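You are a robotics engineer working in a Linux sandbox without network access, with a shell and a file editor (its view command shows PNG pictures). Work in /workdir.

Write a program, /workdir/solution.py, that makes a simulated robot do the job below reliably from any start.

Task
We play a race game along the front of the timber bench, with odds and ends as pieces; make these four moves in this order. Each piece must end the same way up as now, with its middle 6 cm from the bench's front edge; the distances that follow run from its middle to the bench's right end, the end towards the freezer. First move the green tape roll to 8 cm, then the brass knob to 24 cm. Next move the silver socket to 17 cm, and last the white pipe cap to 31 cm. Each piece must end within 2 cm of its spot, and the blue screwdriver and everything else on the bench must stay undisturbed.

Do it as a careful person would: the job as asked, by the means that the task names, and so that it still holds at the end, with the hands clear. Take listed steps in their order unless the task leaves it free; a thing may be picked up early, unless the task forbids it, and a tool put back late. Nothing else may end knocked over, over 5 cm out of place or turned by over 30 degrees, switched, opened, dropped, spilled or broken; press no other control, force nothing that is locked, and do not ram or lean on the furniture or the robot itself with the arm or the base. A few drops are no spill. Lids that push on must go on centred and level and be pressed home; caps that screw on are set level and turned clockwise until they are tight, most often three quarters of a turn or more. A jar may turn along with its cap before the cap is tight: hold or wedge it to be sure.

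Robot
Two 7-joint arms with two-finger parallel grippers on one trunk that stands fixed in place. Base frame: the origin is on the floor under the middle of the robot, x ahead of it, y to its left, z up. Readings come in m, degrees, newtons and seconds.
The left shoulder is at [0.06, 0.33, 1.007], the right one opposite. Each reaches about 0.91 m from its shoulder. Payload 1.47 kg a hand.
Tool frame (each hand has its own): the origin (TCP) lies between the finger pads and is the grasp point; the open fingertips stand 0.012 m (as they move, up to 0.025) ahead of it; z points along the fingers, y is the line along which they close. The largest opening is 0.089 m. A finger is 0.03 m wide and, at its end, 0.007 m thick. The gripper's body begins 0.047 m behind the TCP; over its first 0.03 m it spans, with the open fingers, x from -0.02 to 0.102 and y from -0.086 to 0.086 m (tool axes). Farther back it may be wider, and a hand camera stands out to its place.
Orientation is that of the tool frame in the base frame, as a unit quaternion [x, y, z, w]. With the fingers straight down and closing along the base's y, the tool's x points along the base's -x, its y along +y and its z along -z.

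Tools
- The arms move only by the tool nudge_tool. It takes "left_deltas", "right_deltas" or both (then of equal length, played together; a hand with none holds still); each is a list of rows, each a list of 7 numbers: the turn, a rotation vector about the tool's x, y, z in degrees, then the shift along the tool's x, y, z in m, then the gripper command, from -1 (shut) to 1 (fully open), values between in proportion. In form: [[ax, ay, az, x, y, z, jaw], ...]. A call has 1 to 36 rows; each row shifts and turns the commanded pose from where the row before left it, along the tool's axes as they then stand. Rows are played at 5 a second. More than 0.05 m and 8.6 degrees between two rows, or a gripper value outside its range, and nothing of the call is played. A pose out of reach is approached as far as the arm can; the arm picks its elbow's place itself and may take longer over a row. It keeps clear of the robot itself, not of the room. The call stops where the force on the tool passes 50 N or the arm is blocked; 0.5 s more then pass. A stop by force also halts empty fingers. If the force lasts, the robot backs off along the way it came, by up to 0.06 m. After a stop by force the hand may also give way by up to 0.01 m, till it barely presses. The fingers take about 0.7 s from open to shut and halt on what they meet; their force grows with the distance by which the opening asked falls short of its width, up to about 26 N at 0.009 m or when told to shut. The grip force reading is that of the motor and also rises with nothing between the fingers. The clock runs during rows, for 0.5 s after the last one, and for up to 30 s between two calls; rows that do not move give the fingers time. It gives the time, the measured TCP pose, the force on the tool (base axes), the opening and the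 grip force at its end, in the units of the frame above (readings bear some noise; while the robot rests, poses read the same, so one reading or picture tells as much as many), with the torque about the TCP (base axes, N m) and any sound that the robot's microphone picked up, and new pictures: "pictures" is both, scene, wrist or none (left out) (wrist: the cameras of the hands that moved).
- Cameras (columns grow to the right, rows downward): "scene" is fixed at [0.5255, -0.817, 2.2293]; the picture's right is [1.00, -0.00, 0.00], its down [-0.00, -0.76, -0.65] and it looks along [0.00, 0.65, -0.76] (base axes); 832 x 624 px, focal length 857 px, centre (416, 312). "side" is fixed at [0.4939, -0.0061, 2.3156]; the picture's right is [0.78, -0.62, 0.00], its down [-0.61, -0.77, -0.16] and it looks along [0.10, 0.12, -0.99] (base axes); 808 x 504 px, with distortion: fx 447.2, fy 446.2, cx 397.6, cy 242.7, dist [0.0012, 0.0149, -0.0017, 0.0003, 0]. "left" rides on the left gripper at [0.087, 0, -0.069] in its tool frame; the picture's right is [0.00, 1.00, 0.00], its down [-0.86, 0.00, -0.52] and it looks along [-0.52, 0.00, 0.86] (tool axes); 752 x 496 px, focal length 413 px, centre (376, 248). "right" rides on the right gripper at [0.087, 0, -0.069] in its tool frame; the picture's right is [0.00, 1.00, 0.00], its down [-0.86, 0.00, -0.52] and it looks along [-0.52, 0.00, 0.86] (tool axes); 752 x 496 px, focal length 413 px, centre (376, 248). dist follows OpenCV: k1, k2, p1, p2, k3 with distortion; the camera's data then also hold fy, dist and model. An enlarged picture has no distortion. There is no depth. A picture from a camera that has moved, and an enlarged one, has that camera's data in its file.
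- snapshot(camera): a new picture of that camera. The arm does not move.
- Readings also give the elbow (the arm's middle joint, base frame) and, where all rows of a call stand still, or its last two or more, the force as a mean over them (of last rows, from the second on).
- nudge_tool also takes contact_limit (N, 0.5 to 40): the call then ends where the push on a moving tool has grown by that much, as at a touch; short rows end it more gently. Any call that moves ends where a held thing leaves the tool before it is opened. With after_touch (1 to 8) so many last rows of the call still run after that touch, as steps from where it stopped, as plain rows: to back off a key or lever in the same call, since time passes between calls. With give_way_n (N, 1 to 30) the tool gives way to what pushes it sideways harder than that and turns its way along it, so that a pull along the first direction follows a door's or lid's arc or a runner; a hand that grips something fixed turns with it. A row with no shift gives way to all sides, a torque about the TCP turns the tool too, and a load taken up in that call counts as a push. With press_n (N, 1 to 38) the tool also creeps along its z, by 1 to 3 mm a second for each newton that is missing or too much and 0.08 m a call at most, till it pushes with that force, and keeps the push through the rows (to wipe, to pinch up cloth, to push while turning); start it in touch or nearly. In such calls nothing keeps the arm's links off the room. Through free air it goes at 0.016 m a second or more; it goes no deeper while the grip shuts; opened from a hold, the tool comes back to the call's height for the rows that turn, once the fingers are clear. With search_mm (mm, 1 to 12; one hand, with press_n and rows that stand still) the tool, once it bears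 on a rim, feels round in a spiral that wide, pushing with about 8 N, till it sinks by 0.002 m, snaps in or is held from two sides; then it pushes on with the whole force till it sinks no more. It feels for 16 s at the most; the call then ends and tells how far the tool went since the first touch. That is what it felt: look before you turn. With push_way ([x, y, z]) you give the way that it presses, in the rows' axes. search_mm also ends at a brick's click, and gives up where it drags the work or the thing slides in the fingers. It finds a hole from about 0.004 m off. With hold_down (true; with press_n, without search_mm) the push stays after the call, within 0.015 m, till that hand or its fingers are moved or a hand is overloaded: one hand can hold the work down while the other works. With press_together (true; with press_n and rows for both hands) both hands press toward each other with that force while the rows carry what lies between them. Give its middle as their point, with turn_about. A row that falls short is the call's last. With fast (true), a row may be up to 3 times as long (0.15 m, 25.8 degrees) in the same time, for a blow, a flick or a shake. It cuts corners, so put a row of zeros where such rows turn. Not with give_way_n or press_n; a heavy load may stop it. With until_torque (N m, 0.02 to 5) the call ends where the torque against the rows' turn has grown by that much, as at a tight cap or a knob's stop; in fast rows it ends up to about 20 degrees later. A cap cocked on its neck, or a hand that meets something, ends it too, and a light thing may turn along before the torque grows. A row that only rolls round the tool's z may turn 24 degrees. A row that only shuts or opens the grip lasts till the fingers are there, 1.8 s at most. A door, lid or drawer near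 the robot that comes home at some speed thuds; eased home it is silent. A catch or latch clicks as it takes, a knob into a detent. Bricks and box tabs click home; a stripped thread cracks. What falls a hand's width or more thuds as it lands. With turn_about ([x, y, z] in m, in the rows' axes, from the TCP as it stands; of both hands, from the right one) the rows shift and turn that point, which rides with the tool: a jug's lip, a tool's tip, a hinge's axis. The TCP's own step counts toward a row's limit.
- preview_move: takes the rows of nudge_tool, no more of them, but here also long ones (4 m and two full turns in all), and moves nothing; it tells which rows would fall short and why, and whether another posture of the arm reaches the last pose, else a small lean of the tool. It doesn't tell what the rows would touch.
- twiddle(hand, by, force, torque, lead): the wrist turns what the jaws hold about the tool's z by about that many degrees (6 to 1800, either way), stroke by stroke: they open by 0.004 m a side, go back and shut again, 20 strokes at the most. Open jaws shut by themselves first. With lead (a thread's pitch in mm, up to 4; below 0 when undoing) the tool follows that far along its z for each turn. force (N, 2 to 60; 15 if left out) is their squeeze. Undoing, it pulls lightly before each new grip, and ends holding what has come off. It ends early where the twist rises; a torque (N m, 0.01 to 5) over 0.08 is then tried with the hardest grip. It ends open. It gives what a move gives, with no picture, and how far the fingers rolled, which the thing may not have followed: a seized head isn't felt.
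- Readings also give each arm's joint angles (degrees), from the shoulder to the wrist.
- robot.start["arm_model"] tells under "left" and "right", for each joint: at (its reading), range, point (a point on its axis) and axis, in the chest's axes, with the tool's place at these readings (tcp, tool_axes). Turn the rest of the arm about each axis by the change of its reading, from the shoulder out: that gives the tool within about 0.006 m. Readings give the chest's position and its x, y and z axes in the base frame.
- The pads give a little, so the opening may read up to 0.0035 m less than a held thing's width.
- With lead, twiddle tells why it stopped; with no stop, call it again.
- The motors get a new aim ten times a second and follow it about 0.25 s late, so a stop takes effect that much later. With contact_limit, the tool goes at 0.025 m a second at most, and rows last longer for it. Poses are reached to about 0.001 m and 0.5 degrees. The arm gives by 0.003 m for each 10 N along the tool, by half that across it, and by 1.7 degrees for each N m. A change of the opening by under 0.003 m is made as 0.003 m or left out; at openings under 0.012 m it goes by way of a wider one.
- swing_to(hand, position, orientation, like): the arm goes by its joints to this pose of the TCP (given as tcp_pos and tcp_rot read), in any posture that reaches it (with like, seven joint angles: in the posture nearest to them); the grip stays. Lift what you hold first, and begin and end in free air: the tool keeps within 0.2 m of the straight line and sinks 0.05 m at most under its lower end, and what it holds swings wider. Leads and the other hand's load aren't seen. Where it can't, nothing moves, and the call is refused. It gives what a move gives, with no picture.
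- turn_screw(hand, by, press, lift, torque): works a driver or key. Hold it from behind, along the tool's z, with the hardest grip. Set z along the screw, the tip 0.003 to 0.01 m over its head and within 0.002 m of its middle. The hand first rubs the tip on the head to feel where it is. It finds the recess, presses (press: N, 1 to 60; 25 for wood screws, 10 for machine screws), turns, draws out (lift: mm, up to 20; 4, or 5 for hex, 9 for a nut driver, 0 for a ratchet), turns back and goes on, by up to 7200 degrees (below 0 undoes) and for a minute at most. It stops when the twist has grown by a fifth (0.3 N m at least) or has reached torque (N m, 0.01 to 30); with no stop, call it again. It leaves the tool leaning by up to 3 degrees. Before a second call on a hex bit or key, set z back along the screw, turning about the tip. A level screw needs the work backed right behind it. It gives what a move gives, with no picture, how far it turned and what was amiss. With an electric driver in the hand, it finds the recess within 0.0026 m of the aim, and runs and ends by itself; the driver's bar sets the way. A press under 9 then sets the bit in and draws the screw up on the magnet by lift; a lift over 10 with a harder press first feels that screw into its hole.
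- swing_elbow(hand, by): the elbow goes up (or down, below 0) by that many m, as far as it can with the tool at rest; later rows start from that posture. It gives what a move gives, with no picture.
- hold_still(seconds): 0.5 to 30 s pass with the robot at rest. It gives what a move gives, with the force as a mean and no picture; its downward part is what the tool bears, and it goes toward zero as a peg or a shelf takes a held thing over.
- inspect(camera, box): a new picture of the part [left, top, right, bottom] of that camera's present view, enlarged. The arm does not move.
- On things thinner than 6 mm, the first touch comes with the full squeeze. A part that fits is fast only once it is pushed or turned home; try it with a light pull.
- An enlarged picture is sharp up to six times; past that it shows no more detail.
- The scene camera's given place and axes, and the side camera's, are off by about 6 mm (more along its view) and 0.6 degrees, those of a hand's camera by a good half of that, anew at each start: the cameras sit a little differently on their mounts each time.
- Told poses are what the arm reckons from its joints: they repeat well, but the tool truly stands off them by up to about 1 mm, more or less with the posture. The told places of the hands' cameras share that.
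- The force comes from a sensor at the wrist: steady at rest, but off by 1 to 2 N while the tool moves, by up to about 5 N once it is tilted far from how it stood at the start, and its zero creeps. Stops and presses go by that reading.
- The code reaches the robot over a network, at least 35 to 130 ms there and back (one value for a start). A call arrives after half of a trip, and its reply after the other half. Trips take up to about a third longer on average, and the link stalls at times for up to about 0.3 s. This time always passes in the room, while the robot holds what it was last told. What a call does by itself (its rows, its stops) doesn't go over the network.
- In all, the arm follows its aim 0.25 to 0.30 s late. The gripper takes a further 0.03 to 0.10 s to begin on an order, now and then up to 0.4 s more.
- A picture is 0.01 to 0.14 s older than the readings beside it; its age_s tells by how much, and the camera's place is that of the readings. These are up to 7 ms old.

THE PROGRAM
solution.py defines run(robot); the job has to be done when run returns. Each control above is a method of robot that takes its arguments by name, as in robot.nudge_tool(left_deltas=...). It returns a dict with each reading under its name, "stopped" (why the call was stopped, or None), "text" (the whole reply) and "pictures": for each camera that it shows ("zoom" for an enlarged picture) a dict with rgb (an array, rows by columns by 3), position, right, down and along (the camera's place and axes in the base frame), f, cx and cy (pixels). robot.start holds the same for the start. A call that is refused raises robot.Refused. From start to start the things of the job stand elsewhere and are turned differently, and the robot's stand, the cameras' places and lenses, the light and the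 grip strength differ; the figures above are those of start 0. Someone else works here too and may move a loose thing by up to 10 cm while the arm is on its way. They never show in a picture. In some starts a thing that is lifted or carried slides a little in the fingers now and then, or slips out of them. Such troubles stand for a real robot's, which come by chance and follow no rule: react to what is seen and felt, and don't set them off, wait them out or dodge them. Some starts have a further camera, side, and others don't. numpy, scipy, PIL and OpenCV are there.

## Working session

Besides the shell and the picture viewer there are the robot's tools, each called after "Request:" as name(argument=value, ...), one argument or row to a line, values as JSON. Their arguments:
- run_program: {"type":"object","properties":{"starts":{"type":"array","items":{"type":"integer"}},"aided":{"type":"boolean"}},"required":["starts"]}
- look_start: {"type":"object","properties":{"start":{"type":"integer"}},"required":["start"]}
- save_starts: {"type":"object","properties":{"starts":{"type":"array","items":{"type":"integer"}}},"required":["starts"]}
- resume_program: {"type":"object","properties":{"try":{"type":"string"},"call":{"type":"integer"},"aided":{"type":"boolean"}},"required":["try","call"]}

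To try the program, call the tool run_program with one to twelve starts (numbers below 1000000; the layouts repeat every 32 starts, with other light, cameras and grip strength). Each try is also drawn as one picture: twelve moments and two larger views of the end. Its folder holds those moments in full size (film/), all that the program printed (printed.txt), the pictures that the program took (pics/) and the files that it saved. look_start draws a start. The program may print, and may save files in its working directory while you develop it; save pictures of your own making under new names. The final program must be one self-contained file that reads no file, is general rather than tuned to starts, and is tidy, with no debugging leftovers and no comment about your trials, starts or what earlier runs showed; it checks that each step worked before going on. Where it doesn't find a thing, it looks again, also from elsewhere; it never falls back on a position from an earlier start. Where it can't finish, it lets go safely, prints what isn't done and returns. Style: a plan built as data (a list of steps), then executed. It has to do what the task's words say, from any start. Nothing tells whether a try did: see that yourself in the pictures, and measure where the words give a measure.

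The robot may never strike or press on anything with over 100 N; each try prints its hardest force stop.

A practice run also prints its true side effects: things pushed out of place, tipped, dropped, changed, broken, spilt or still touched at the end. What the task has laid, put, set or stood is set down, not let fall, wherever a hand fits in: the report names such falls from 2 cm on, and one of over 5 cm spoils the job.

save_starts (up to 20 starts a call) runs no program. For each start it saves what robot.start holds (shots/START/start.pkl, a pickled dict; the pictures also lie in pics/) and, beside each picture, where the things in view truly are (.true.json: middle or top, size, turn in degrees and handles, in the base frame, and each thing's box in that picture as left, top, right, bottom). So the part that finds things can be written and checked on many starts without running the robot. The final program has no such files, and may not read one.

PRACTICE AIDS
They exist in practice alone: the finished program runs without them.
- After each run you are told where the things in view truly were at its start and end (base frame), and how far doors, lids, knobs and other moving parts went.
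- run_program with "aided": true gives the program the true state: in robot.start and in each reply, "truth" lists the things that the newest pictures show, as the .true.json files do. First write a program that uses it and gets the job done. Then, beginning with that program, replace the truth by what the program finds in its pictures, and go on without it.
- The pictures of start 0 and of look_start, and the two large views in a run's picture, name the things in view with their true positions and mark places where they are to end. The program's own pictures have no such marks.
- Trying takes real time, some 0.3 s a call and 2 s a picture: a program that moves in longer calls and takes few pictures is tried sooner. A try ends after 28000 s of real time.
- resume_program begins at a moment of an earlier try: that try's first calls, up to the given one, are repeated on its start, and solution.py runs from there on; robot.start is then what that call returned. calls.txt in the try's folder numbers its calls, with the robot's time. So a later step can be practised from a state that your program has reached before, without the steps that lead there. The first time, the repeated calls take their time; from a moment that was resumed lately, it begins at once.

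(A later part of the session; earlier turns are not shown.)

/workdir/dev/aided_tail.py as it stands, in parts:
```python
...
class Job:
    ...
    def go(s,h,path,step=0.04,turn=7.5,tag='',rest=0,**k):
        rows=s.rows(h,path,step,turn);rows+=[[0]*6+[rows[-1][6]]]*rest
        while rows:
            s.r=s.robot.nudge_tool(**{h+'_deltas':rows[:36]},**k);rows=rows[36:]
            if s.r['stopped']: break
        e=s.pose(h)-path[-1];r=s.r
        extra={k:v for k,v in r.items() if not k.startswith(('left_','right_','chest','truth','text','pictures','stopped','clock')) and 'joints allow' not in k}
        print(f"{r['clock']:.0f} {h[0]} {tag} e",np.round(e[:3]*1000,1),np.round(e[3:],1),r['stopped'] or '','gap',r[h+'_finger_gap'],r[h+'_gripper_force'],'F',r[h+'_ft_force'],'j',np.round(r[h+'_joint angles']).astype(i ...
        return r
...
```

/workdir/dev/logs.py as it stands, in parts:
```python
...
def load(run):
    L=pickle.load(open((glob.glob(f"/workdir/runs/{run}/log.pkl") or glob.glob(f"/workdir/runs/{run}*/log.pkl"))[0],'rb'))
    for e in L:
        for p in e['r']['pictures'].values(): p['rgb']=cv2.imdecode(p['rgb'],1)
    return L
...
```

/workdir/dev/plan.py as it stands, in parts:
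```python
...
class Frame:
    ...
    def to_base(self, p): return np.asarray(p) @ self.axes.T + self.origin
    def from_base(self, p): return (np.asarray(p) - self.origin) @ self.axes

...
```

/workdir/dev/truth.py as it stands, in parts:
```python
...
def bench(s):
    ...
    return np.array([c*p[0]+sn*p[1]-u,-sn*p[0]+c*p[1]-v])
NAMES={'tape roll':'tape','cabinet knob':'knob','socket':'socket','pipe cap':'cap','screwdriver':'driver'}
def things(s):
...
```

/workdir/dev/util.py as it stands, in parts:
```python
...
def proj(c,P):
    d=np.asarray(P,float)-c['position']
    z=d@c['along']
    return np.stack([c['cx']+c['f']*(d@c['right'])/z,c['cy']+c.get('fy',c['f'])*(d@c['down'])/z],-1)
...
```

View /workdir/viz/k.png

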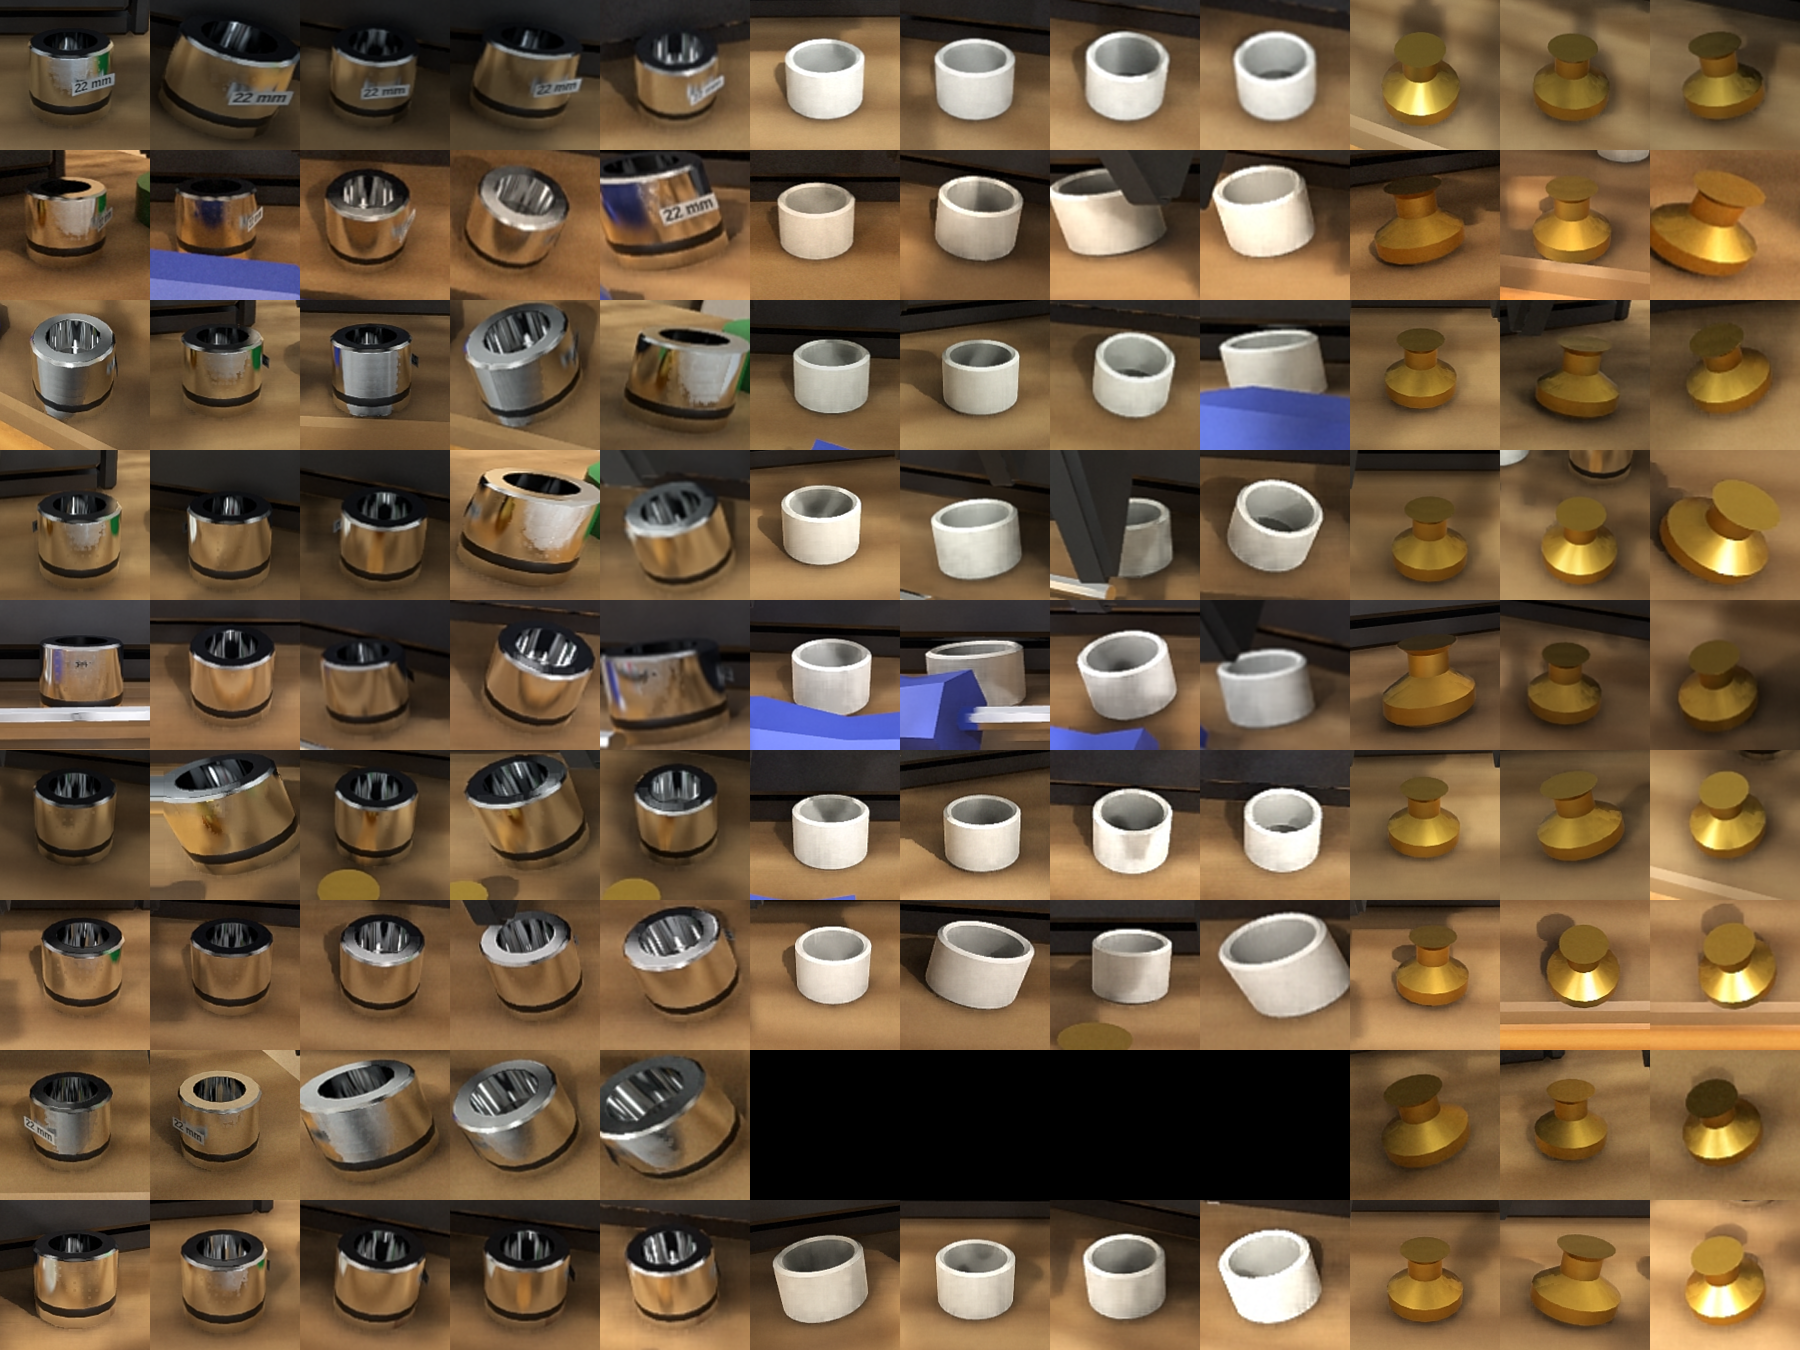

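```bash
cd /workdir; cat > dev/fing.py <<'E'
import sys;sys.path.insert(0,'/workdir/dev')
import pickle,numpy as np,cv2
from plan import Rotation
from scipy import ndimage
def peak(score,centre,step,reach,rounds=3):
    best,step=np.array(centre,float),np.array(step,float)*np.ones(len(centre))
    for r in range(rounds+1):
        n=np.broadcast_to(reach,len(best)) if r==0 else [2]*len(best)
        g=best+np.stack(np.meshgrid(*[np.arange(-k,k+1) for k in n],indexing='ij'),-1).reshape(-1,len(best))*step
        s=score(g);best=g[s.argmax()];step=step/2.5
    return best,s.max()
def toolcam(r,h):
    p=r['pictures'][h];R=Rotation.from_quat(r[h+'_tcp_rot']).as_matrix();t=np.array(r[h+'_tcp_pos'])
    return (p['position']-t)@R,np.array([p['right'],p['down'],p['along']])@R,p
SEG=np.array([[[15,51.5,10],[15,51.5,-3]],[[15,53,-8],[15,53,-20]],[[15,47.5,12],[15,50.5,12]],[[12,44.5,11],[-11,44.5,11]],[[-14,44.5,7],[-14,44.5,-22]]])/1000
OUT=np.array([[0,1,0],[0,1,0],[0,0,1],[0,0,1],[-1,0,0]],float)
def pts(off):
    S=SEG+(OUT*np.array(off)[:,None])[:,None]
    P=np.linspace(S[:,0],S[:,1],10,axis=1)
    return np.stack([P,P*[1,-1,1]]),np.stack([OUT,OUT*[1,-1,1]])
def uv(cam,P):
    pos,A,p=cam;d=(P-pos)@A.T
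    return d[...,:2]/d[...,2:]*p['f']+[p['cx']-.5,p['cy']-.5]
def contrast(cam,lum,off,shifts):
    P,O=pts(off);a=uv(cam,P);t=a[:,:,-1]-a[:,:,0];n=t[...,::-1]*[1,-1];n/=np.linalg.norm(n,axis=-1,keepdims=True)
    n*=np.sign(((uv(cam,P[:,:,0]+O*1e-3)-a[:,:,0])*n).sum(-1))[...,None]
    q=uv(cam,P[None]-shifts[:,None,None,None]);n=n[None,:,:,None]*1.5
    f=lambda x:ndimage.map_coordinates(lum,[x[...,1],x[...,0]],order=1,mode='nearest')
    return np.tanh((f(q+n)-f(q-n))/0.6)
def lumof(p): return cv2.GaussianBlur(np.log(p['rgb'].astype(np.float32).mean(2)+15),(0,0),1.0)
def calib(cam,lum,off):
    return peak(lambda g:contrast(cam,lum,off,g).mean((1,2,3)),[0,0,0],0.001,7)
if __name__=='__main__':
    D=[]
    for s in range(40):
        r=pickle.load(open(f'/workdir/shots/{s}/start.pkl','rb'))
        for h in ('left','right'):
            cam=toolcam(r,h);D.append((cam,lumof(cam[2])))
    print(D[0][0][:2],D[5][0][:2],sorted(set(round(d[0][2]['f']) for d in D)))
    off=np.zeros(5)
    for it in range(3):
        C=[calib(c,l,off) for c,l in D];S=np.array([c[0] for c in C]);q=np.array([c[1] for c in C])
        print('mean',S.mean(0).round(4),'sd',S.std(0).round(4),'max',np.abs(S).max(0).round(4),'q',np.percentile(q,[0,10,50,100]).round(2))
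        ds=np.arange(-15,16)*1e-4;m=S.mean(0)
        T=np.array([np.mean([contrast(c,l,off+d,s[None]-m*0).mean((0,1,3)) for (c,l),s in zip(D,S)],0) for d in ds])
        off=off+ds[T.argmax(0)];print('off',off.round(4),T.max(0).round(2))
    print(np.corrcoef(S.T).round(2));print((S[:16]*1000).round(1))
E
time python3 dev/fing.py
```

```text
(array([ 0.087 , -0.0001, -0.069 ]), array([[-9.000e-04,  1.000e+00,  1.900e-03],
       [-8.552e-01,  1.000e-04, -5.182e-01],
       [-5.182e-01, -2.100e-03,  8.552e-01]])) (array([ 0.08556123, -0.00016123, -0.06947172]), array([[ 7.99198402e-04,  1.00000080e+00,  5.98401603e-04],
       [-8.55537289e-01,  9.37289125e-04, -5.17789125e-01],
       [-5.17789961e-01, -2.10038580e-04,  8.55538580e-01]])) [413]
mean [-0.0007 -0.0001  0.0009] sd [0.0029 0.0021 0.0032] max [0.0068 0.0059 0.0082] q [0.25 0.39 0.47 0.78]
off [ 0.0004  0.     -0.0004  0.0003  0.0006] [0.5  0.65 0.38 0.66 0.43]
mean [-0.0006 -0.      0.0009] sd [0.003  0.002  0.0031] max [0.0063 0.0058 0.008 ] q [0.34 0.43 0.55 0.84]
off [ 0.0005  0.     -0.0006  0.0005  0.0006] [0.56 0.63 0.44 0.72 0.44]
mean [-0.0005 -0.0001  0.0009] sd [0.003  0.0021 0.003 ] max [0.0062 0.0058 0.0072] q [0.34 0.43 0.56 0.85]
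off [ 0.0005  0.     -0.0006  0.0006  0.0006] [0.56 0.63 0.45 0.72 0.44]
[[ 1.   -0.   -0.52]
 [-0.    1.    0.06]
 [-0.52  0.06  1.  ]]
[[-2.9 -0.2  2.1]
 [-0.9 -1.1  2.9]
 [ 3.1 -3.4 -0.6]
 [ 1.1 -3.5  5.6]
 [ 0.8  2.2 -0.9]
 [ 4.4 -0.8 -0.5]
 [-0.5 -1.5  2.6]
 [-4.8  0.8  0.8]
 [-1.7  2.2  3.3]
 [-0.4 -4.2 -3.6]
 [-1.8  0.  -2.3]
 [ 4.4  0.5 -1.6]
 [ 1.3 -0.5 -1.4]
 [ 4.3 -0.5 -3.2]
 [ 6.2  3.3 -0.1]
 [ 3.8 -0.9 -0.8]]
real	0m18.675s
user	0m13.500s
sys	0m1.206s
```

```bash
cd /workdir; cat > dev/data.py <<'E'
"""Cache of logged wrist pictures with true frames, true places and finger calibration."""
import sys;sys.path.insert(0,'/workdir/dev')
import glob,pickle,os,re,numpy as np,cv2
import truth
from plan import Frame
TN={'tape roll':'tape roll','cabinet knob':'knob','socket':'socket','pipe cap':'pipe cap','screwdriver':'screwdriver'}
def runs(): return sorted(os.path.dirname(f) for f in glob.glob('/workdir/runs/*/log.pkl'))
def entries(run):
    s=int(re.search(r'start(\d+)',run).group(1));F=Frame(*truth.bench(s))
    L=pickle.load(open(run+'/log.pkl','rb'))
    for e in L:
        for p in e['r']['pictures'].values(): p['rgb']=cv2.imdecode(p['rgb'],1)
        e['true']={}
        for t in e['r'].get('truth') or []:
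            if t['name'] in TN and 'centre' in t:
                c=F.from_base(t['centre'])
                if c[1]<0.8 and c[0]<0.15 and c[2]>0: e['true'][TN[t['name']]]=dict(at=c[:2],lift=c[2]-t['size'][2]/2,yaw=t['yaw']-np.degrees(F.numbers[0]),tilt=t['tilt'])
    return s,F,L
E
cat > /tmp/k.py <<'E'
import sys;sys.path.insert(0,'dev')
from data import *
import fing
from util import proj
from scipy import ndimage
off=np.array([.5,0,-.6,.6,.6])*1e-3
RAD={'socket':0.017,'pipe cap':0.016,'knob':0.016,'tape roll':0.04};HT={'socket':0.03,'pipe cap':0.022,'knob':0.027,'tape roll':0.019}
rows={n:[] for n in RAD};cal={}
for run in runs():
    if '008' in run or 'start31' in run: continue
    s,F,L=entries(run);sh={}
    for h in ('left','right'):
        cam=fing.toolcam(L[0]['r'],h);a=fing.calib(cam,fing.lumof(cam[2]),off)
        E=[e for e in L if e['hand']==h and e['r'][h+'_finger_gap']>0.088]
        ls=[fing.lumof(e['r']['pictures'][h]) for e in [L[0]]+E[:3]]
        b=fing.calib(cam,np.max(ls,0),off);c=fing.calib(cam,np.mean(ls,0),off);sh[h]=b[0]
        print(s,h,len(ls),*[f'{(x[0]*1000).round(1)} {x[1]:.2f}' for x in (a,b,c)])
    cal[run]=sh
    for e in L:
        if e['tag'] not in ('hover','near'): continue
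        h=e['hand'];p=dict(e['r']['pictures'][h]);R=fing.Rotation.from_quat(e['r'][h+'_tcp_rot']).as_matrix();p['position']=p['position']+R@sh[h]
        cp=F.from_base(p['position'])
        for n,t in e['true'].items():
            if n in RAD and np.linalg.norm(cp[:2]-t['at'])<0.17 and abs(cp[1]-t['at'][1])<0.06:
                d=(cp[:2]-t['at']);d/=np.linalg.norm(d);w=np.array([-d[1],d[0]])
                hs=np.arange(-0.004,0.036,0.0002);k=len(hs)
                P=np.c_[np.tile(t['at']+d*RAD[n],(k,1)),hs]
                x=np.linspace(-1.25,1.25,k)[:,None]*RAD[n]
                Q=np.c_[t['at']+w*x,np.full(k,HT[n])];Q2=np.c_[t['at']-d*x,np.full(k,HT[n])]
                uv=proj(p,F.to_base(np.vstack([P,Q,Q2])))-0.5
                rows[n].append(np.stack([ndimage.map_coordinates(p['rgb'][...,c],[uv[:,1],uv[:,0]],order=1) for c in (2,1,0)],-1))
pickle.dump(cal,open('/tmp/cal.pkl','wb'))
ims=[]
for n in RAD:
    im=cv2.resize(np.array(rows[n]),(1800,200),interpolation=cv2.INTER_NEAREST);ru=np.full((26,1800,3),255,np.uint8)
    for mm in range(0,36,2): x=int((mm+4)/40*600);cv2.line(ru,(x,0),(x,10),(0,0,255));cv2.putText(ru,str(mm),(x-6,22),0,0.35,(0,0,0))
    for o in (600,1200):
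        for mm in range(-48,49,2 if RAD[n]<0.03 else 4):
            x=o+int(300+mm/1000/RAD[n]/1.25*300)
            if o<x<o+600: cv2.line(ru,(x,0),(x,10),(0,0,255));cv2.putText(ru,str(abs(mm)),(x-6,22),0,0.35,(0,0,0))
    ims+=[im,ru]
cv2.imwrite('viz/k.png',np.vstack(ims))
E
time python3 /tmp/k.py
```

```text
0 left 4 [-2.9 -0.2  2.1] 0.52 [-2.9 -0.2  1.9] 0.64 [-2.8 -0.2  2.2] 0.34
0 right 4 [-1.  -1.1  3. ] 0.56 [-1.  -1.1  2.6] 0.79 [-1.  -1.1  2.8] 0.56
1 left 4 [ 3.1 -3.4 -0.6] 0.50 [ 3.  -3.4 -0.6] 0.69 [ 3.1 -3.4 -0.5] 0.38
1 right 4 [ 1.1 -3.5  5.6] 0.40 [-2.4 -1.   5.7] 0.45 [-1.3 -0.2  7.8] 0.38
19 left 2 [ 1.8 -2.2 -3.2] 0.59 [ 1.8 -2.2 -3.2] 0.67 [ 1.8 -2.2 -3.2] 0.51
19 right 4 [-2.4 -0.1  2.3] 0.64 [-2.5 -0.1  2.2] 0.76 [-2.3 -0.1  2.2] 0.47
2 left 3 [ 0.8  2.2 -0.9] 0.54 [ 0.7  2.2 -0.9] 0.72 [ 0.8  2.2 -0.9] 0.48
2 right 4 [ 4.4 -0.8 -0.4] 0.59 [ 4.3 -0.8 -0.7] 0.69 [ 4.3 -0.8 -0.6] 0.55
3 left 3 [-0.5 -1.5  2.6] 0.69 [-0.4 -1.5  2.6] 0.74 [ 3.1 -4.1 -1. ] 0.33
3 right 4 [-4.8  0.8  0.8] 0.63 [-4.8  0.8  0.8] 0.77 [-4.8  0.8  0.8] 0.47
4 left 4 [-1.7  2.2  3.5] 0.42 [-1.8  2.2  3.3] 0.72 [-1.8  2.1  3.6] 0.36
4 right 4 [-0.4 -4.2 -3.6] 0.57 [-0.5 -4.2 -3.5] 0.73 [-0.4 -4.2 -3.7] 0.56
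5 left 3 [-1.8  0.  -2.3] 0.49 [-1.9  0.  -2.8] 0.75 [-1.8  0.  -2.7] 0.48
5 right 4 [ 4.4  0.5 -1.6] 0.63 [ 4.4  0.5 -1.7] 0.73 [ 4.4  0.5 -1.7] 0.49
7 left 4 [ 6.2  3.3 -0.1] 0.60 [6.  3.2 0.1] 0.68 [5.7 3.1 0.6] 0.42
7 right 1 [ 3.8 -0.9 -0.8] 0.85 [ 3.8 -0.9 -0.8] 0.85 [ 3.8 -0.9 -0.8] 0.85
real	0m5.849s
user	0m5.129s
sys	0m0.249s
```

View /workdir/viz/k.png

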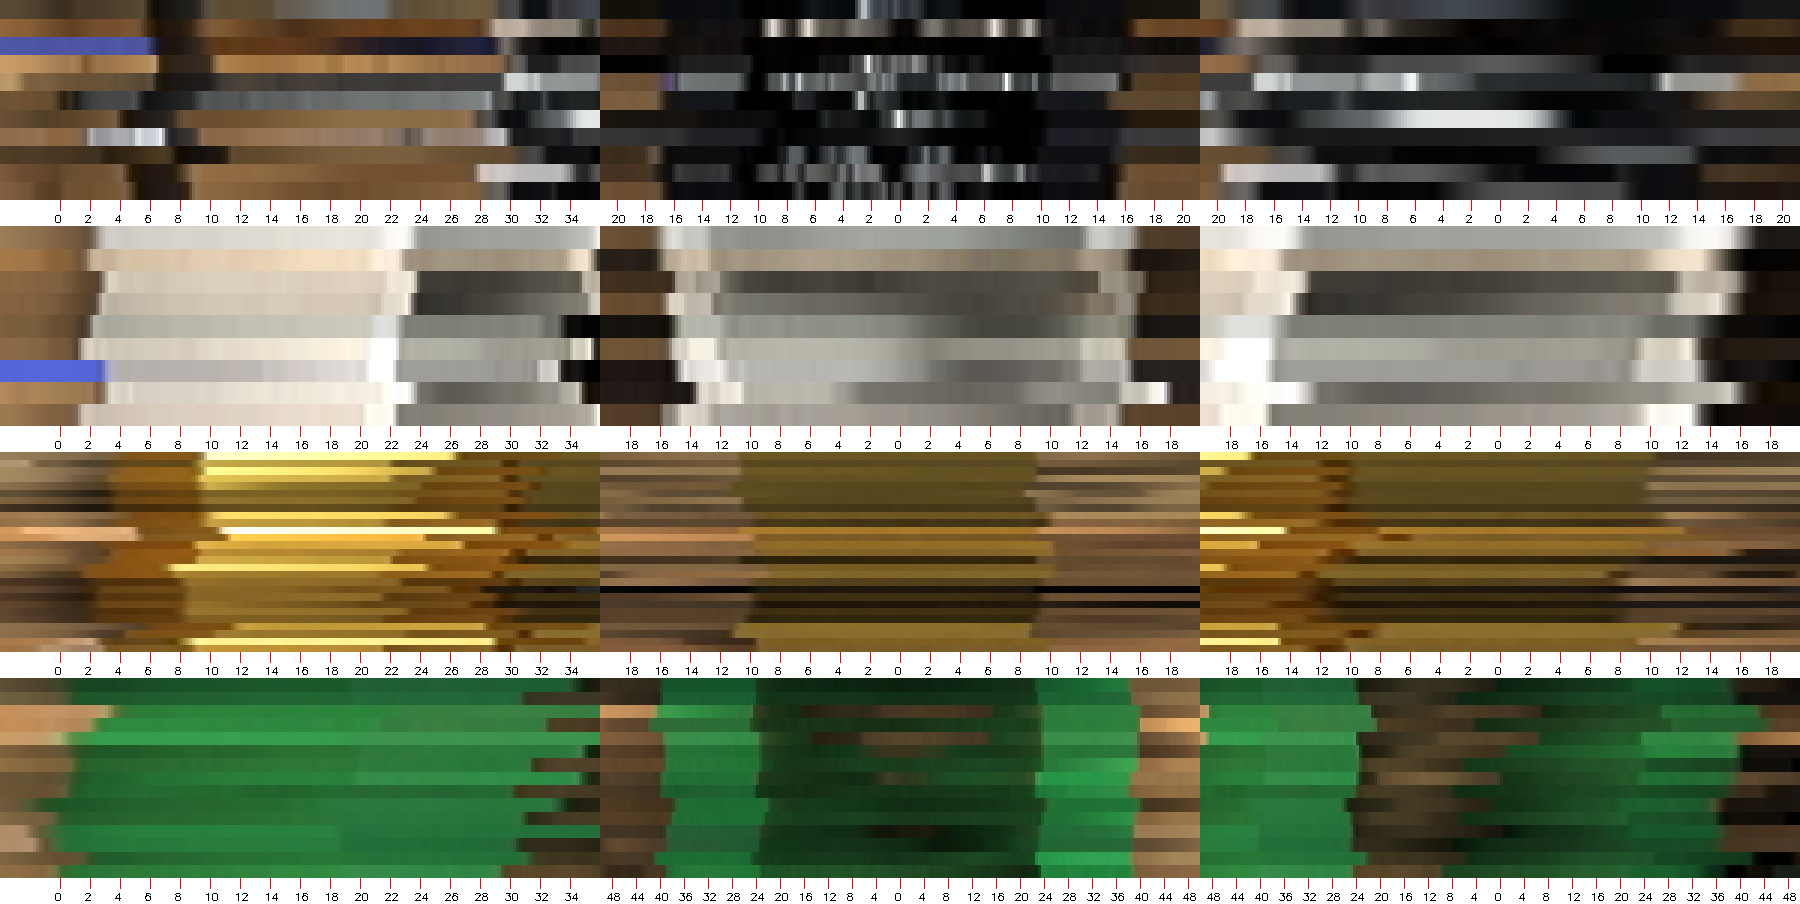

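```bash
cd /workdir; cat > /tmp/k.py <<'E'
import sys;sys.path.insert(0,'dev')
from data import *
import fing
np.set_printoptions(suppress=True,precision=4,linewidth=200)
off=np.array([.5,0,-.6,.6,.6])*1e-3
s,F,L=entries('runs/009_start1')
for h in ('left','right'):
    for e in [L[0]]+[e for e in L if e['hand']==h][:4]:
        c=fing.toolcam(e['r'],h);print(h,e['tag'],c[0],c[1][2],c[2].get('age_s'),e['r'][h+'_finger_gap'])
h='right';cam=fing.toolcam(L[0]['r'],h)
E=[e for e in L if e['hand']==h and e['r'][h+'_finger_gap']>0.088]
ls=np.max([fing.lumof(e['r']['pictures'][h]) for e in [L[0]]+E[:3]],0)
print(fing.peak(lambda g:fing.contrast(cam,ls,off,g).mean((1,2,3)),[0,0,0],0.001,14))
for s in range(40):
    r=pickle.load(open(f'/workdir/shots/{s}/start.pkl','rb'))
    print(s,[ (fing.toolcam(r,h)[0]*1000).round(1).tolist() for h in ('left','right')],r['pictures']['left']['f'],end=' | ')
E
time python3 /tmp/k.py
```

```text
left start [ 0.0869 -0.0001 -0.0692] [-0.5169 -0.0008  0.856 ] 0.041 0.0888
left survey [ 0.0869  0.     -0.0691] [-0.5186 -0.0003  0.855 ] 0.018 0.0888
left survey [ 0.0872  0.0004 -0.0695] [-0.5175 -0.0009  0.8557] 0.02 0.0888
left near [ 0.0872 -0.     -0.0694] [-0.5167 -0.0002  0.8561] 0.044 0.0888
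left hover [ 0.0869  0.0004 -0.0697] [-0.5182  0.      0.8553] 0.024 0.0484
right start [ 0.0875  0.0005 -0.0692] [-0.5173 -0.0007  0.8558] 0.034 0.0888
right first [ 0.0874  0.0006 -0.0696] [-0.5191 -0.      0.8548] 0.022 0.0888
right survey [ 0.0873  0.0006 -0.0699] [-0.5174 -0.0003  0.8558] 0.038 0.0888
right near [ 0.087   0.0005 -0.0694] [-0.5175  0.0007  0.8557] 0.026 0.0888
right hover [ 0.0871  0.0006 -0.0695] [-0.518   0.001   0.8554] 0.034 0.0888
(array([-0.0024, -0.001 ,  0.0091]), np.float32(0.7725124))
0 [[87.0, -0.1, -69.0], [87.6, 0.2, -69.6]] 413.4 | 1 [[86.9, -0.1, -69.2], [87.5, 0.5, -69.2]] 413.4 | 2 [[86.1, 0.1, -69.3], [85.6, -0.2, -69.5]] 413.4 | 3 [[85.9, -0.4, -68.9], [86.3, -1.0, -69.5]] 413.4 | 4 [[86.8, -0.7, -69.4], [87.4, -0.7, -69.4]] 413.4 | 5 [[87.1, 0.8, -69.0], [86.3, 1.0, -69.6]] 413.4 | 6 [[87.3, -0.3, -69.1], [87.5, -0.4, -69.3]] 413.4 | 7 [[86.9, -0.4, -69.1], [87.4, -0.2, -69.5]] 413.4 | 8 [[87.3, -0.3, -69.2], [87.5, 0.0, -69.1]] 413.4 | 9 [[87.0, 0.5, -69.1], [86.6, 1.0, -69.4]] 413.4 | 10 [[87.6, 0.4, -68.1], [85.6, 0.0, -69.5]] 413.4 | 11 [[86.9, 0.7, -69.2], [86.3, 0.8, -69.5]] 413.4 | 12 [[87.0, 0.0, -69.2], [86.4, 0.9, -69.2]] 413.4 | 13 [[87.1, 0.6, -69.5], [86.6, 0.7, -69.1]] 413.4 | 14 [[86.8, -0.6, -69.2], [86.7, -0.8, -69.1]] 413.4 | 15 [[87.9, -0.1, -68.7], [87.5, -0.0, -69.6]] 413.4 | 16 [[86.2, 0.3, -69.0], [85.4, -0.5, -69.4]] 413.4 | 17 [[86.4, -0.6, -69.1], [87.1, -0.8, -69.7]] 413.4 | 18 [[86.2, -0.3, -69.0], [86.3, -0.9, -69.2]] 413.4 | 19 [[85.8, -0.3, -69.2], [86.2, -0.6, -69.5]] 413.4 | 20 [[86.4, -0.4, -69.0], [87.2, -0.8, -69.3]] 413.4 | 21 [[87.0, -0.4, -69.1], [87.6, -0.2, -69.5]] 413.4 | 22 [[87.1, 0.4, -69.0], [87.0, 0.8, -69.4]] 413.4 | 23 [[86.3, -0.3, -68.9], [86.5, -1.1, -69.6]] 413.4 | 24 [[87.0, 0.2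, -69.4], [87.2, 0.3, -69.3]] 413.4 | 25 [[86.6, 0.2, -69.0], [85.8, 0.4, -69.7]] 413.4 | 26 [[87.2, -0.1, -69.1], [87.5, 0.2, -69.6]] 413.4 | 27 [[87.1, 0.4, -69.3], [86.7, 1.4, -69.6]] 413.4 | 28 [[86.8, 0.5, -69.3], [86.4, 0.9, -69.2]] 413.4 | 29 [[87.4, 0.4, -69.2], [86.9, 1.1, -69.6]] 413.4 | 30 [[86.8, -0.4, -69.1], [87.7, -0.6, -69.4]] 413.4 | 31 [[86.2, 0.1, -69.0], [86.0, -0.3, -69.3]] 413.4 | 32 [[86.8, -0.5, -69.0], [87.3, -0.6, -69.0]] 413.4 | 33 [[87.0, -0.2, -69.0], [87.2, 0.5, -69.4]] 413.4 | 34 [[86.1, 0.0, -69.1], [86.6, -0.9, -69.4]] 413.4 | 35 [[87.5, 0.0, -69.3], [87.6, 0.5, -69.4]] 413.4 | 36 [[86.2, 0.2, -69.2], [85.7, -0.6, -69.3]] 413.4 | 37 [[87.2, -0.5, -69.1], [87.8, 0.0, -69.4]] 413.4 | 38 [[85.1, 0.1, -67.2], [86.2, -0.4, -69.4]] 413.4 | 39 [[87.6, -0.4, -69.2], [87.7, 0.4, -69.4]] 413.4 | 
real	0m1.438s
user	0m0.995s
sys	0m0.271s
```

```bash
cd /workdir; cat > /tmp/k.py <<'E'
import sys;sys.path.insert(0,'dev')
from data import *
import fing
from util import proj
from scipy import ndimage
np.set_printoptions(suppress=True,precision=2,linewidth=200)
cal=pickle.load(open('/tmp/cal.pkl','rb'));cal['/workdir/runs/009_start1']['right']=np.array([-0.0024,-0.001,0.0091])
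S={}
PATCH={'tape':('tape roll',[(0.032,0.019,180),(0.04,0.01,60)]),'knob':('knob',[(0.005,0.027,180),(0.016,0.006,60),(0.012,0.012,70)]),'cap':('pipe cap',[(0.016,0.012,60)]),'capin':('pipe cap',[(0.007,0.022,180)]),
 'groove':('socket',[(0.017,0.0072,60)]),'sside':('socket',[(0.017,0.018,60)]),'stop':('socket',[(0.013,0.03,180)]),'shole':('socket',[(0.006,0.03,180)])}
refs=[]
for run in cal:
    s,F,L=entries(run)
    for e in L:
        if e['tag'] not in ('hover','near','survey','back'): continue
        h=e['hand'];p=dict(e['r']['pictures'][h]);R=fing.Rotation.from_quat(e['r'][h+'_tcp_rot']).as_matrix();p['position']=p['position']+R@cal[run][h]
        cp=F.from_base(p['position']);lg=cv2.GaussianBlur(np.log(p['rgb'].astype(np.float32)+10),(0,0),1)
        T=np.stack([lg[...,0]-lg[...,1],lg[...,1]-lg[...,2],lg.mean(2)],-1)
        def samp(P):
            uv=proj(p,F.to_base(P)).astype(int);ok=(uv[:,0]>=0)&(uv[:,0]<752)&(uv[:,1]>=0)&(uv[:,1]<330)
            return T[uv[ok,1],uv[ok,0]]
        U,V=np.meshgrid(np.arange(0.01,0.13,0.005),np.arange(0.01,0.8,0.005));w=samp(np.c_[U.ravel(),V.ravel(),0*U.ravel()]);ref=np.median(w,0);refs.append((s,*ref))
        S.setdefault('strip',[]).append(w[::20]-ref)
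        S.setdefault('chest',[]).append(samp(np.c_[np.full(60,0.14),np.linspace(.15,.75,60),np.full(60,0.04)])-ref)
        for k,(n,rings) in PATCH.items():
            t=e['true'].get(n)
            if t is None or np.linalg.norm(cp[:2]-t['at'])>0.22: continue
            a0=np.arctan2(*(cp[:2]-t['at'])[::-1])
            for r,hh,arc in rings:
                a=a0+np.radians(np.linspace(-arc,arc,9));S.setdefault(k,[]).append(samp(np.c_[t['at']+r*np.c_[np.cos(a),np.sin(a)],np.full(9,hh)])-ref)
        t=e['true'].get('screwdriver')
        if t:
            d=np.array([np.cos(np.radians(t['yaw'])),np.sin(np.radians(t['yaw']))])
            for k,x in (('handle',np.linspace(-.08,-.02,9)),('shaft',np.linspace(.02,.09,9))): S.setdefault(k,[]).append(samp(np.c_[t['at']+x[:,None]*d,np.full(9,0.015)])-ref)
refs=np.array(refs)
for s in np.unique(refs[:,0]): print(s,refs[refs[:,0]==s,1:].min(0),refs[refs[:,0]==s,1:].max(0))
im=np.full((900,1800,3),255,np.uint8);col=dict(strip=(80,130,190),chest=(0,0,0),tape=(0,160,0),knob=(0,210,255),cap=(255,200,0),capin=(255,0,255),groove=(0,0,255),sside=None,stop=(120,120,120),shole=None,handle=(255,0,0),shaft=None)
for k,v in S.items():
    v=np.vstack(v);print(k,len(v),*[np.percentile(v[:,i],[5,25,50,75,95]) for i in range(3)])
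    if col[k]:
        for x in v[:1500]:
            cv2.circle(im,(int(560+x[0]*350),int(380-x[1]*330)),1,col[k],-1);cv2.circle(im,(int(1400+(x[0]+x[1])*250),int(400-x[2]*200)),1,col[k],-1)
cv2.imwrite('viz/k.png',im)
E
time python3 /tmp/k.py
```

```text
0.0 [0.17 0.31 4.52] [0.23 0.36 4.94]
1.0 [0.28 0.41 4.33] [0.33 0.49 4.93]
2.0 [0.22 0.35 4.48] [0.23 0.42 4.82]
3.0 [0.21 0.37 4.6 ] [0.25 0.41 4.88]
4.0 [0.23 0.32 4.52] [0.25 0.37 5.  ]
5.0 [0.2  0.36 4.66] [0.24 0.39 5.1 ]
7.0 [0.25 0.38 4.66] [0.28 0.41 4.9 ]
19.0 [0.24 0.39 4.74] [0.28 0.44 5.  ]
strip 11273 [-0.88 -0.02 -0.    0.02  0.05] [-0.37 -0.02  0.    0.02  0.23] [-0.6  -0.19  0.    0.14  0.34]
chest 1288 [-0.23 -0.2  -0.18 -0.16 -0.12] [-0.4  -0.36 -0.34 -0.32 -0.28] [-1.03 -0.9  -0.78 -0.65 -0.44]
tape 789 [-1.28 -1.14 -1.04 -0.87 -0.44] [0.11 0.19 0.24 0.27 0.3 ] [-0.76 -0.54 -0.36 -0.15  0.12]
handle 387 [-0.4  -0.39 -0.38 -0.37 -0.34] [-1.01 -0.95 -0.92 -0.89 -0.8 ] [0.11 0.23 0.27 0.35 0.43]
shaft 462 [-0.24 -0.22 -0.18 -0.14 -0.  ] [-0.37 -0.34 -0.29 -0.2   0.01] [-0.31  0.06  0.24  0.38  0.71]
knob 2133 [-0.04 -0.01  0.02  0.15  0.22] [0.09 0.35 0.48 0.56 0.78] [-0.85 -0.55 -0.34 -0.16  0.2 ]
groove 504 [-0.11 -0.04  0.    0.04  0.09] [-0.28 -0.14 -0.02  0.05  0.17] [-1.59 -1.36 -1.13 -0.87 -0.4 ]
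sside 494 [-0.22 -0.02  0.01  0.04  0.08] [-0.36 -0.07  0.03  0.06  0.18] [-0.58 -0.34 -0.18 -0.02  0.3 ]
stop 390 [-0.28 -0.26 -0.24 -0.21 -0.08] [-0.48 -0.44 -0.42 -0.38 -0.15] [-1.7  -1.53 -1.22 -0.7   0.52]
shole 381 [-0.32 -0.29 -0.27 -0.24 -0.17] [-0.47 -0.42 -0.4  -0.38 -0.31] [-2.25 -1.86 -1.06 -0.43 -0.04]
cap 399 [-0.23 -0.22 -0.21 -0.2  -0.15] [-0.34 -0.32 -0.31 -0.29 -0.23] [0.04 0.36 0.51 0.6  0.71]
capin 315 [-0.25 -0.24 -0.24 -0.23 -0.22] [-0.35 -0.33 -0.32 -0.31 -0.29] [-0.41  0.    0.21  0.36  0.46]
real	0m4.621s
user	0m3.856s
sys	0m0.166s
```

View /workdir/viz/k.png

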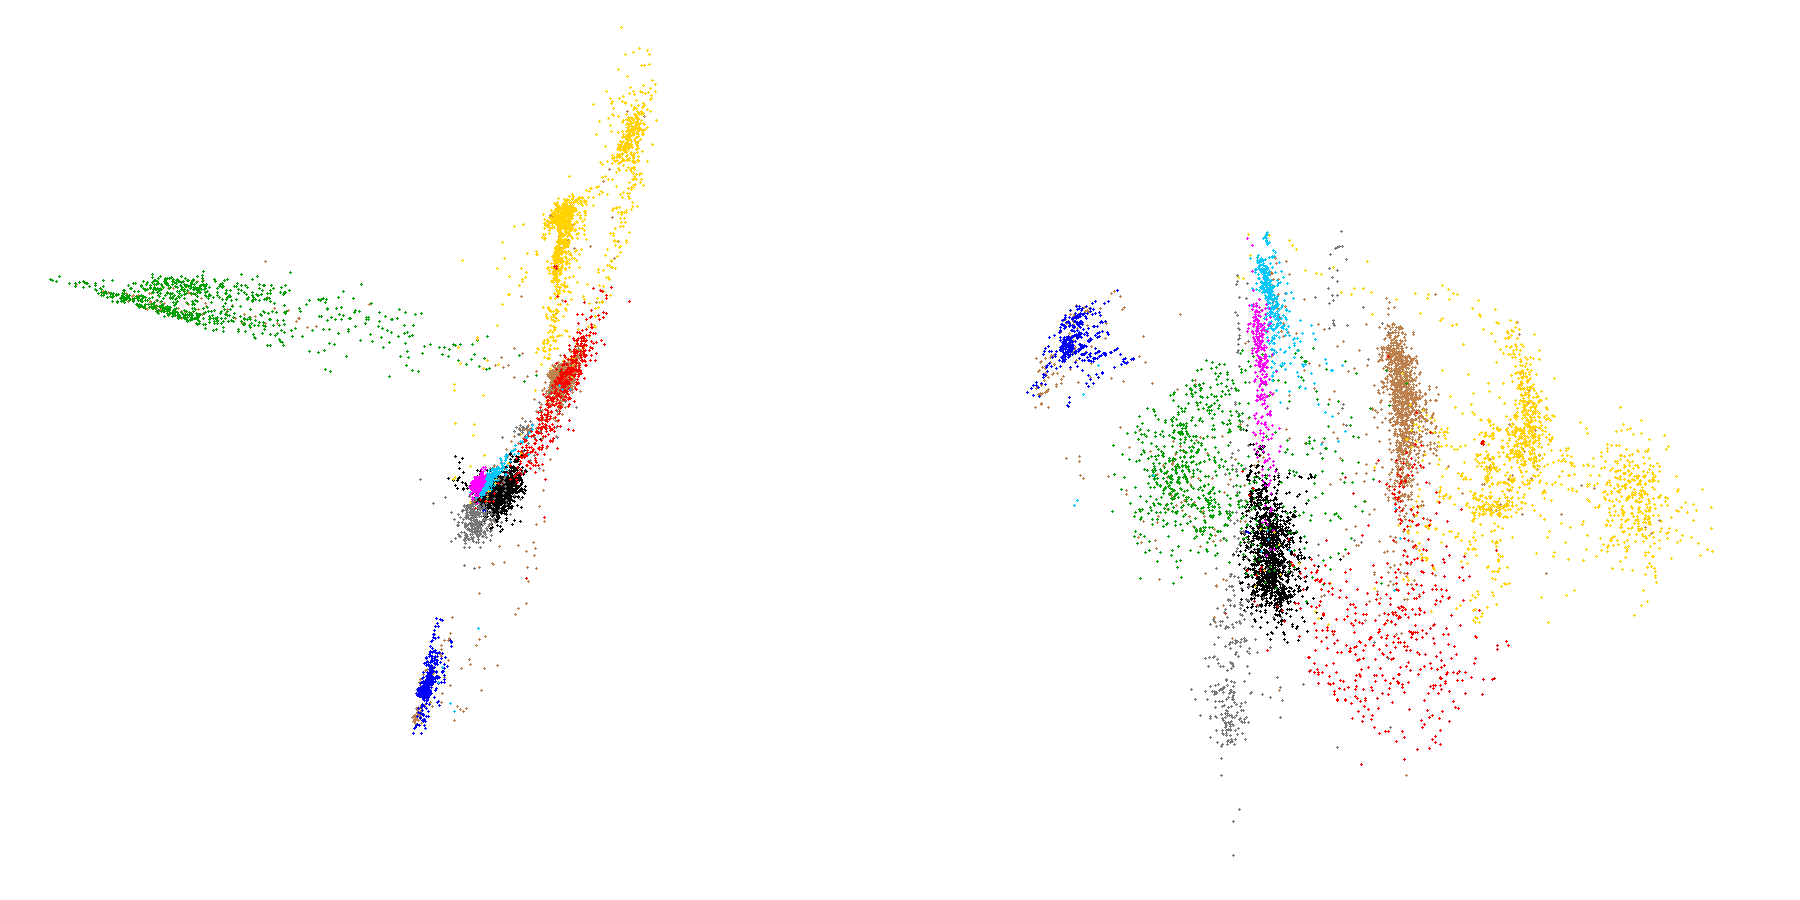

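```bash
cd /workdir; cat > /tmp/k.py <<'E'
import sys;sys.path.insert(0,'dev')
from data import *
import fing
from util import proj
cal=pickle.load(open('/tmp/cal.pkl','rb'));cal['/workdir/runs/009_start1']['right']=np.array([-0.0024,-0.001,0.0091])
pickle.dump(cal,open('/tmp/cal.pkl','wb'))
x=np.arange(-0.03,0.03,0.0001)
DEF={'front h=0 (u)':lambda t:np.stack(np.broadcast_arrays(x,0.02+t*0.75,0),-1),'front u=0 (h)':lambda t:np.stack(np.broadcast_arrays(0,0.02+t*0.75,x-0.0),-1),'apron u=0 (h+.1)':lambda t:np.stack(np.broadcast_arrays(0,0.1+t*0.65,x-0.1),-1),
'chest foot (u-.15)':lambda t:np.stack(np.broadcast_arrays(x+0.15,0.15+t*0.6,0),-1),'end h=0 (v)':lambda t:np.stack(np.broadcast_arrays(0.01+t*0.3,x,0),-1),'chest corner u=.14 (v-.122)':lambda t:np.stack(np.broadcast_arrays(0.14,x+0.122,0.005+t*0.05),-1)}
rows={k:[] for k in DEF}
for run in cal:
    s,F,L=entries(run)
    for e in L:
        if e['tag'] not in ('first','survey','final'): continue
        h=e['hand'];p=dict(e['r']['pictures'][h]);R=fing.Rotation.from_quat(e['r'][h+'_tcp_rot']).as_matrix();p['position']=p['position']+R@cal[run][h]
        cp=F.from_base(p['position'])
        for k,f in DEF.items():
            P=f(np.linspace(0,1,100)[:,None]);uv=(proj(p,F.to_base(P))-0.5).astype(np.float32)
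            ok=((uv[...,0]>0)&(uv[...,0]<751)&(uv[...,1]>0)&(uv[...,1]<495)).all(1)&(np.abs(P[:,300,1]-cp[1])<0.2)
            if ok.sum()>10: rows[k].append(np.median(cv2.remap(p['rgb'][:,:,::-1].copy(),uv[...,0],uv[...,1],cv2.INTER_LINEAR)[ok],0).astype(np.uint8))
ims=[]
for k in DEF:
    im=cv2.resize(np.array(rows[k]),(900,280),interpolation=cv2.INTER_NEAREST);ru=np.full((44,900,3),255,np.uint8);im=(255*(im/255)**0.7).astype(np.uint8)
    for mm in range(-28,30,2): X=int((mm+30)*15);cv2.line(ru,(X,0),(X,10),(0,0,255));cv2.putText(ru,str(mm),(X-8,22),0,0.35,(0,0,0))
    cv2.putText(ru,k,(5,40),0,0.5,(0,0,0));ims.append(np.vstack([im,ru]))
cv2.imwrite('viz/k.png',np.vstack([np.hstack(ims[i:i+2]) for i in (0,2,4)]))
E
time python3 /tmp/k.py
```

```text
real	0m3.615s
user	0m3.234s
sys	0m0.156s
```

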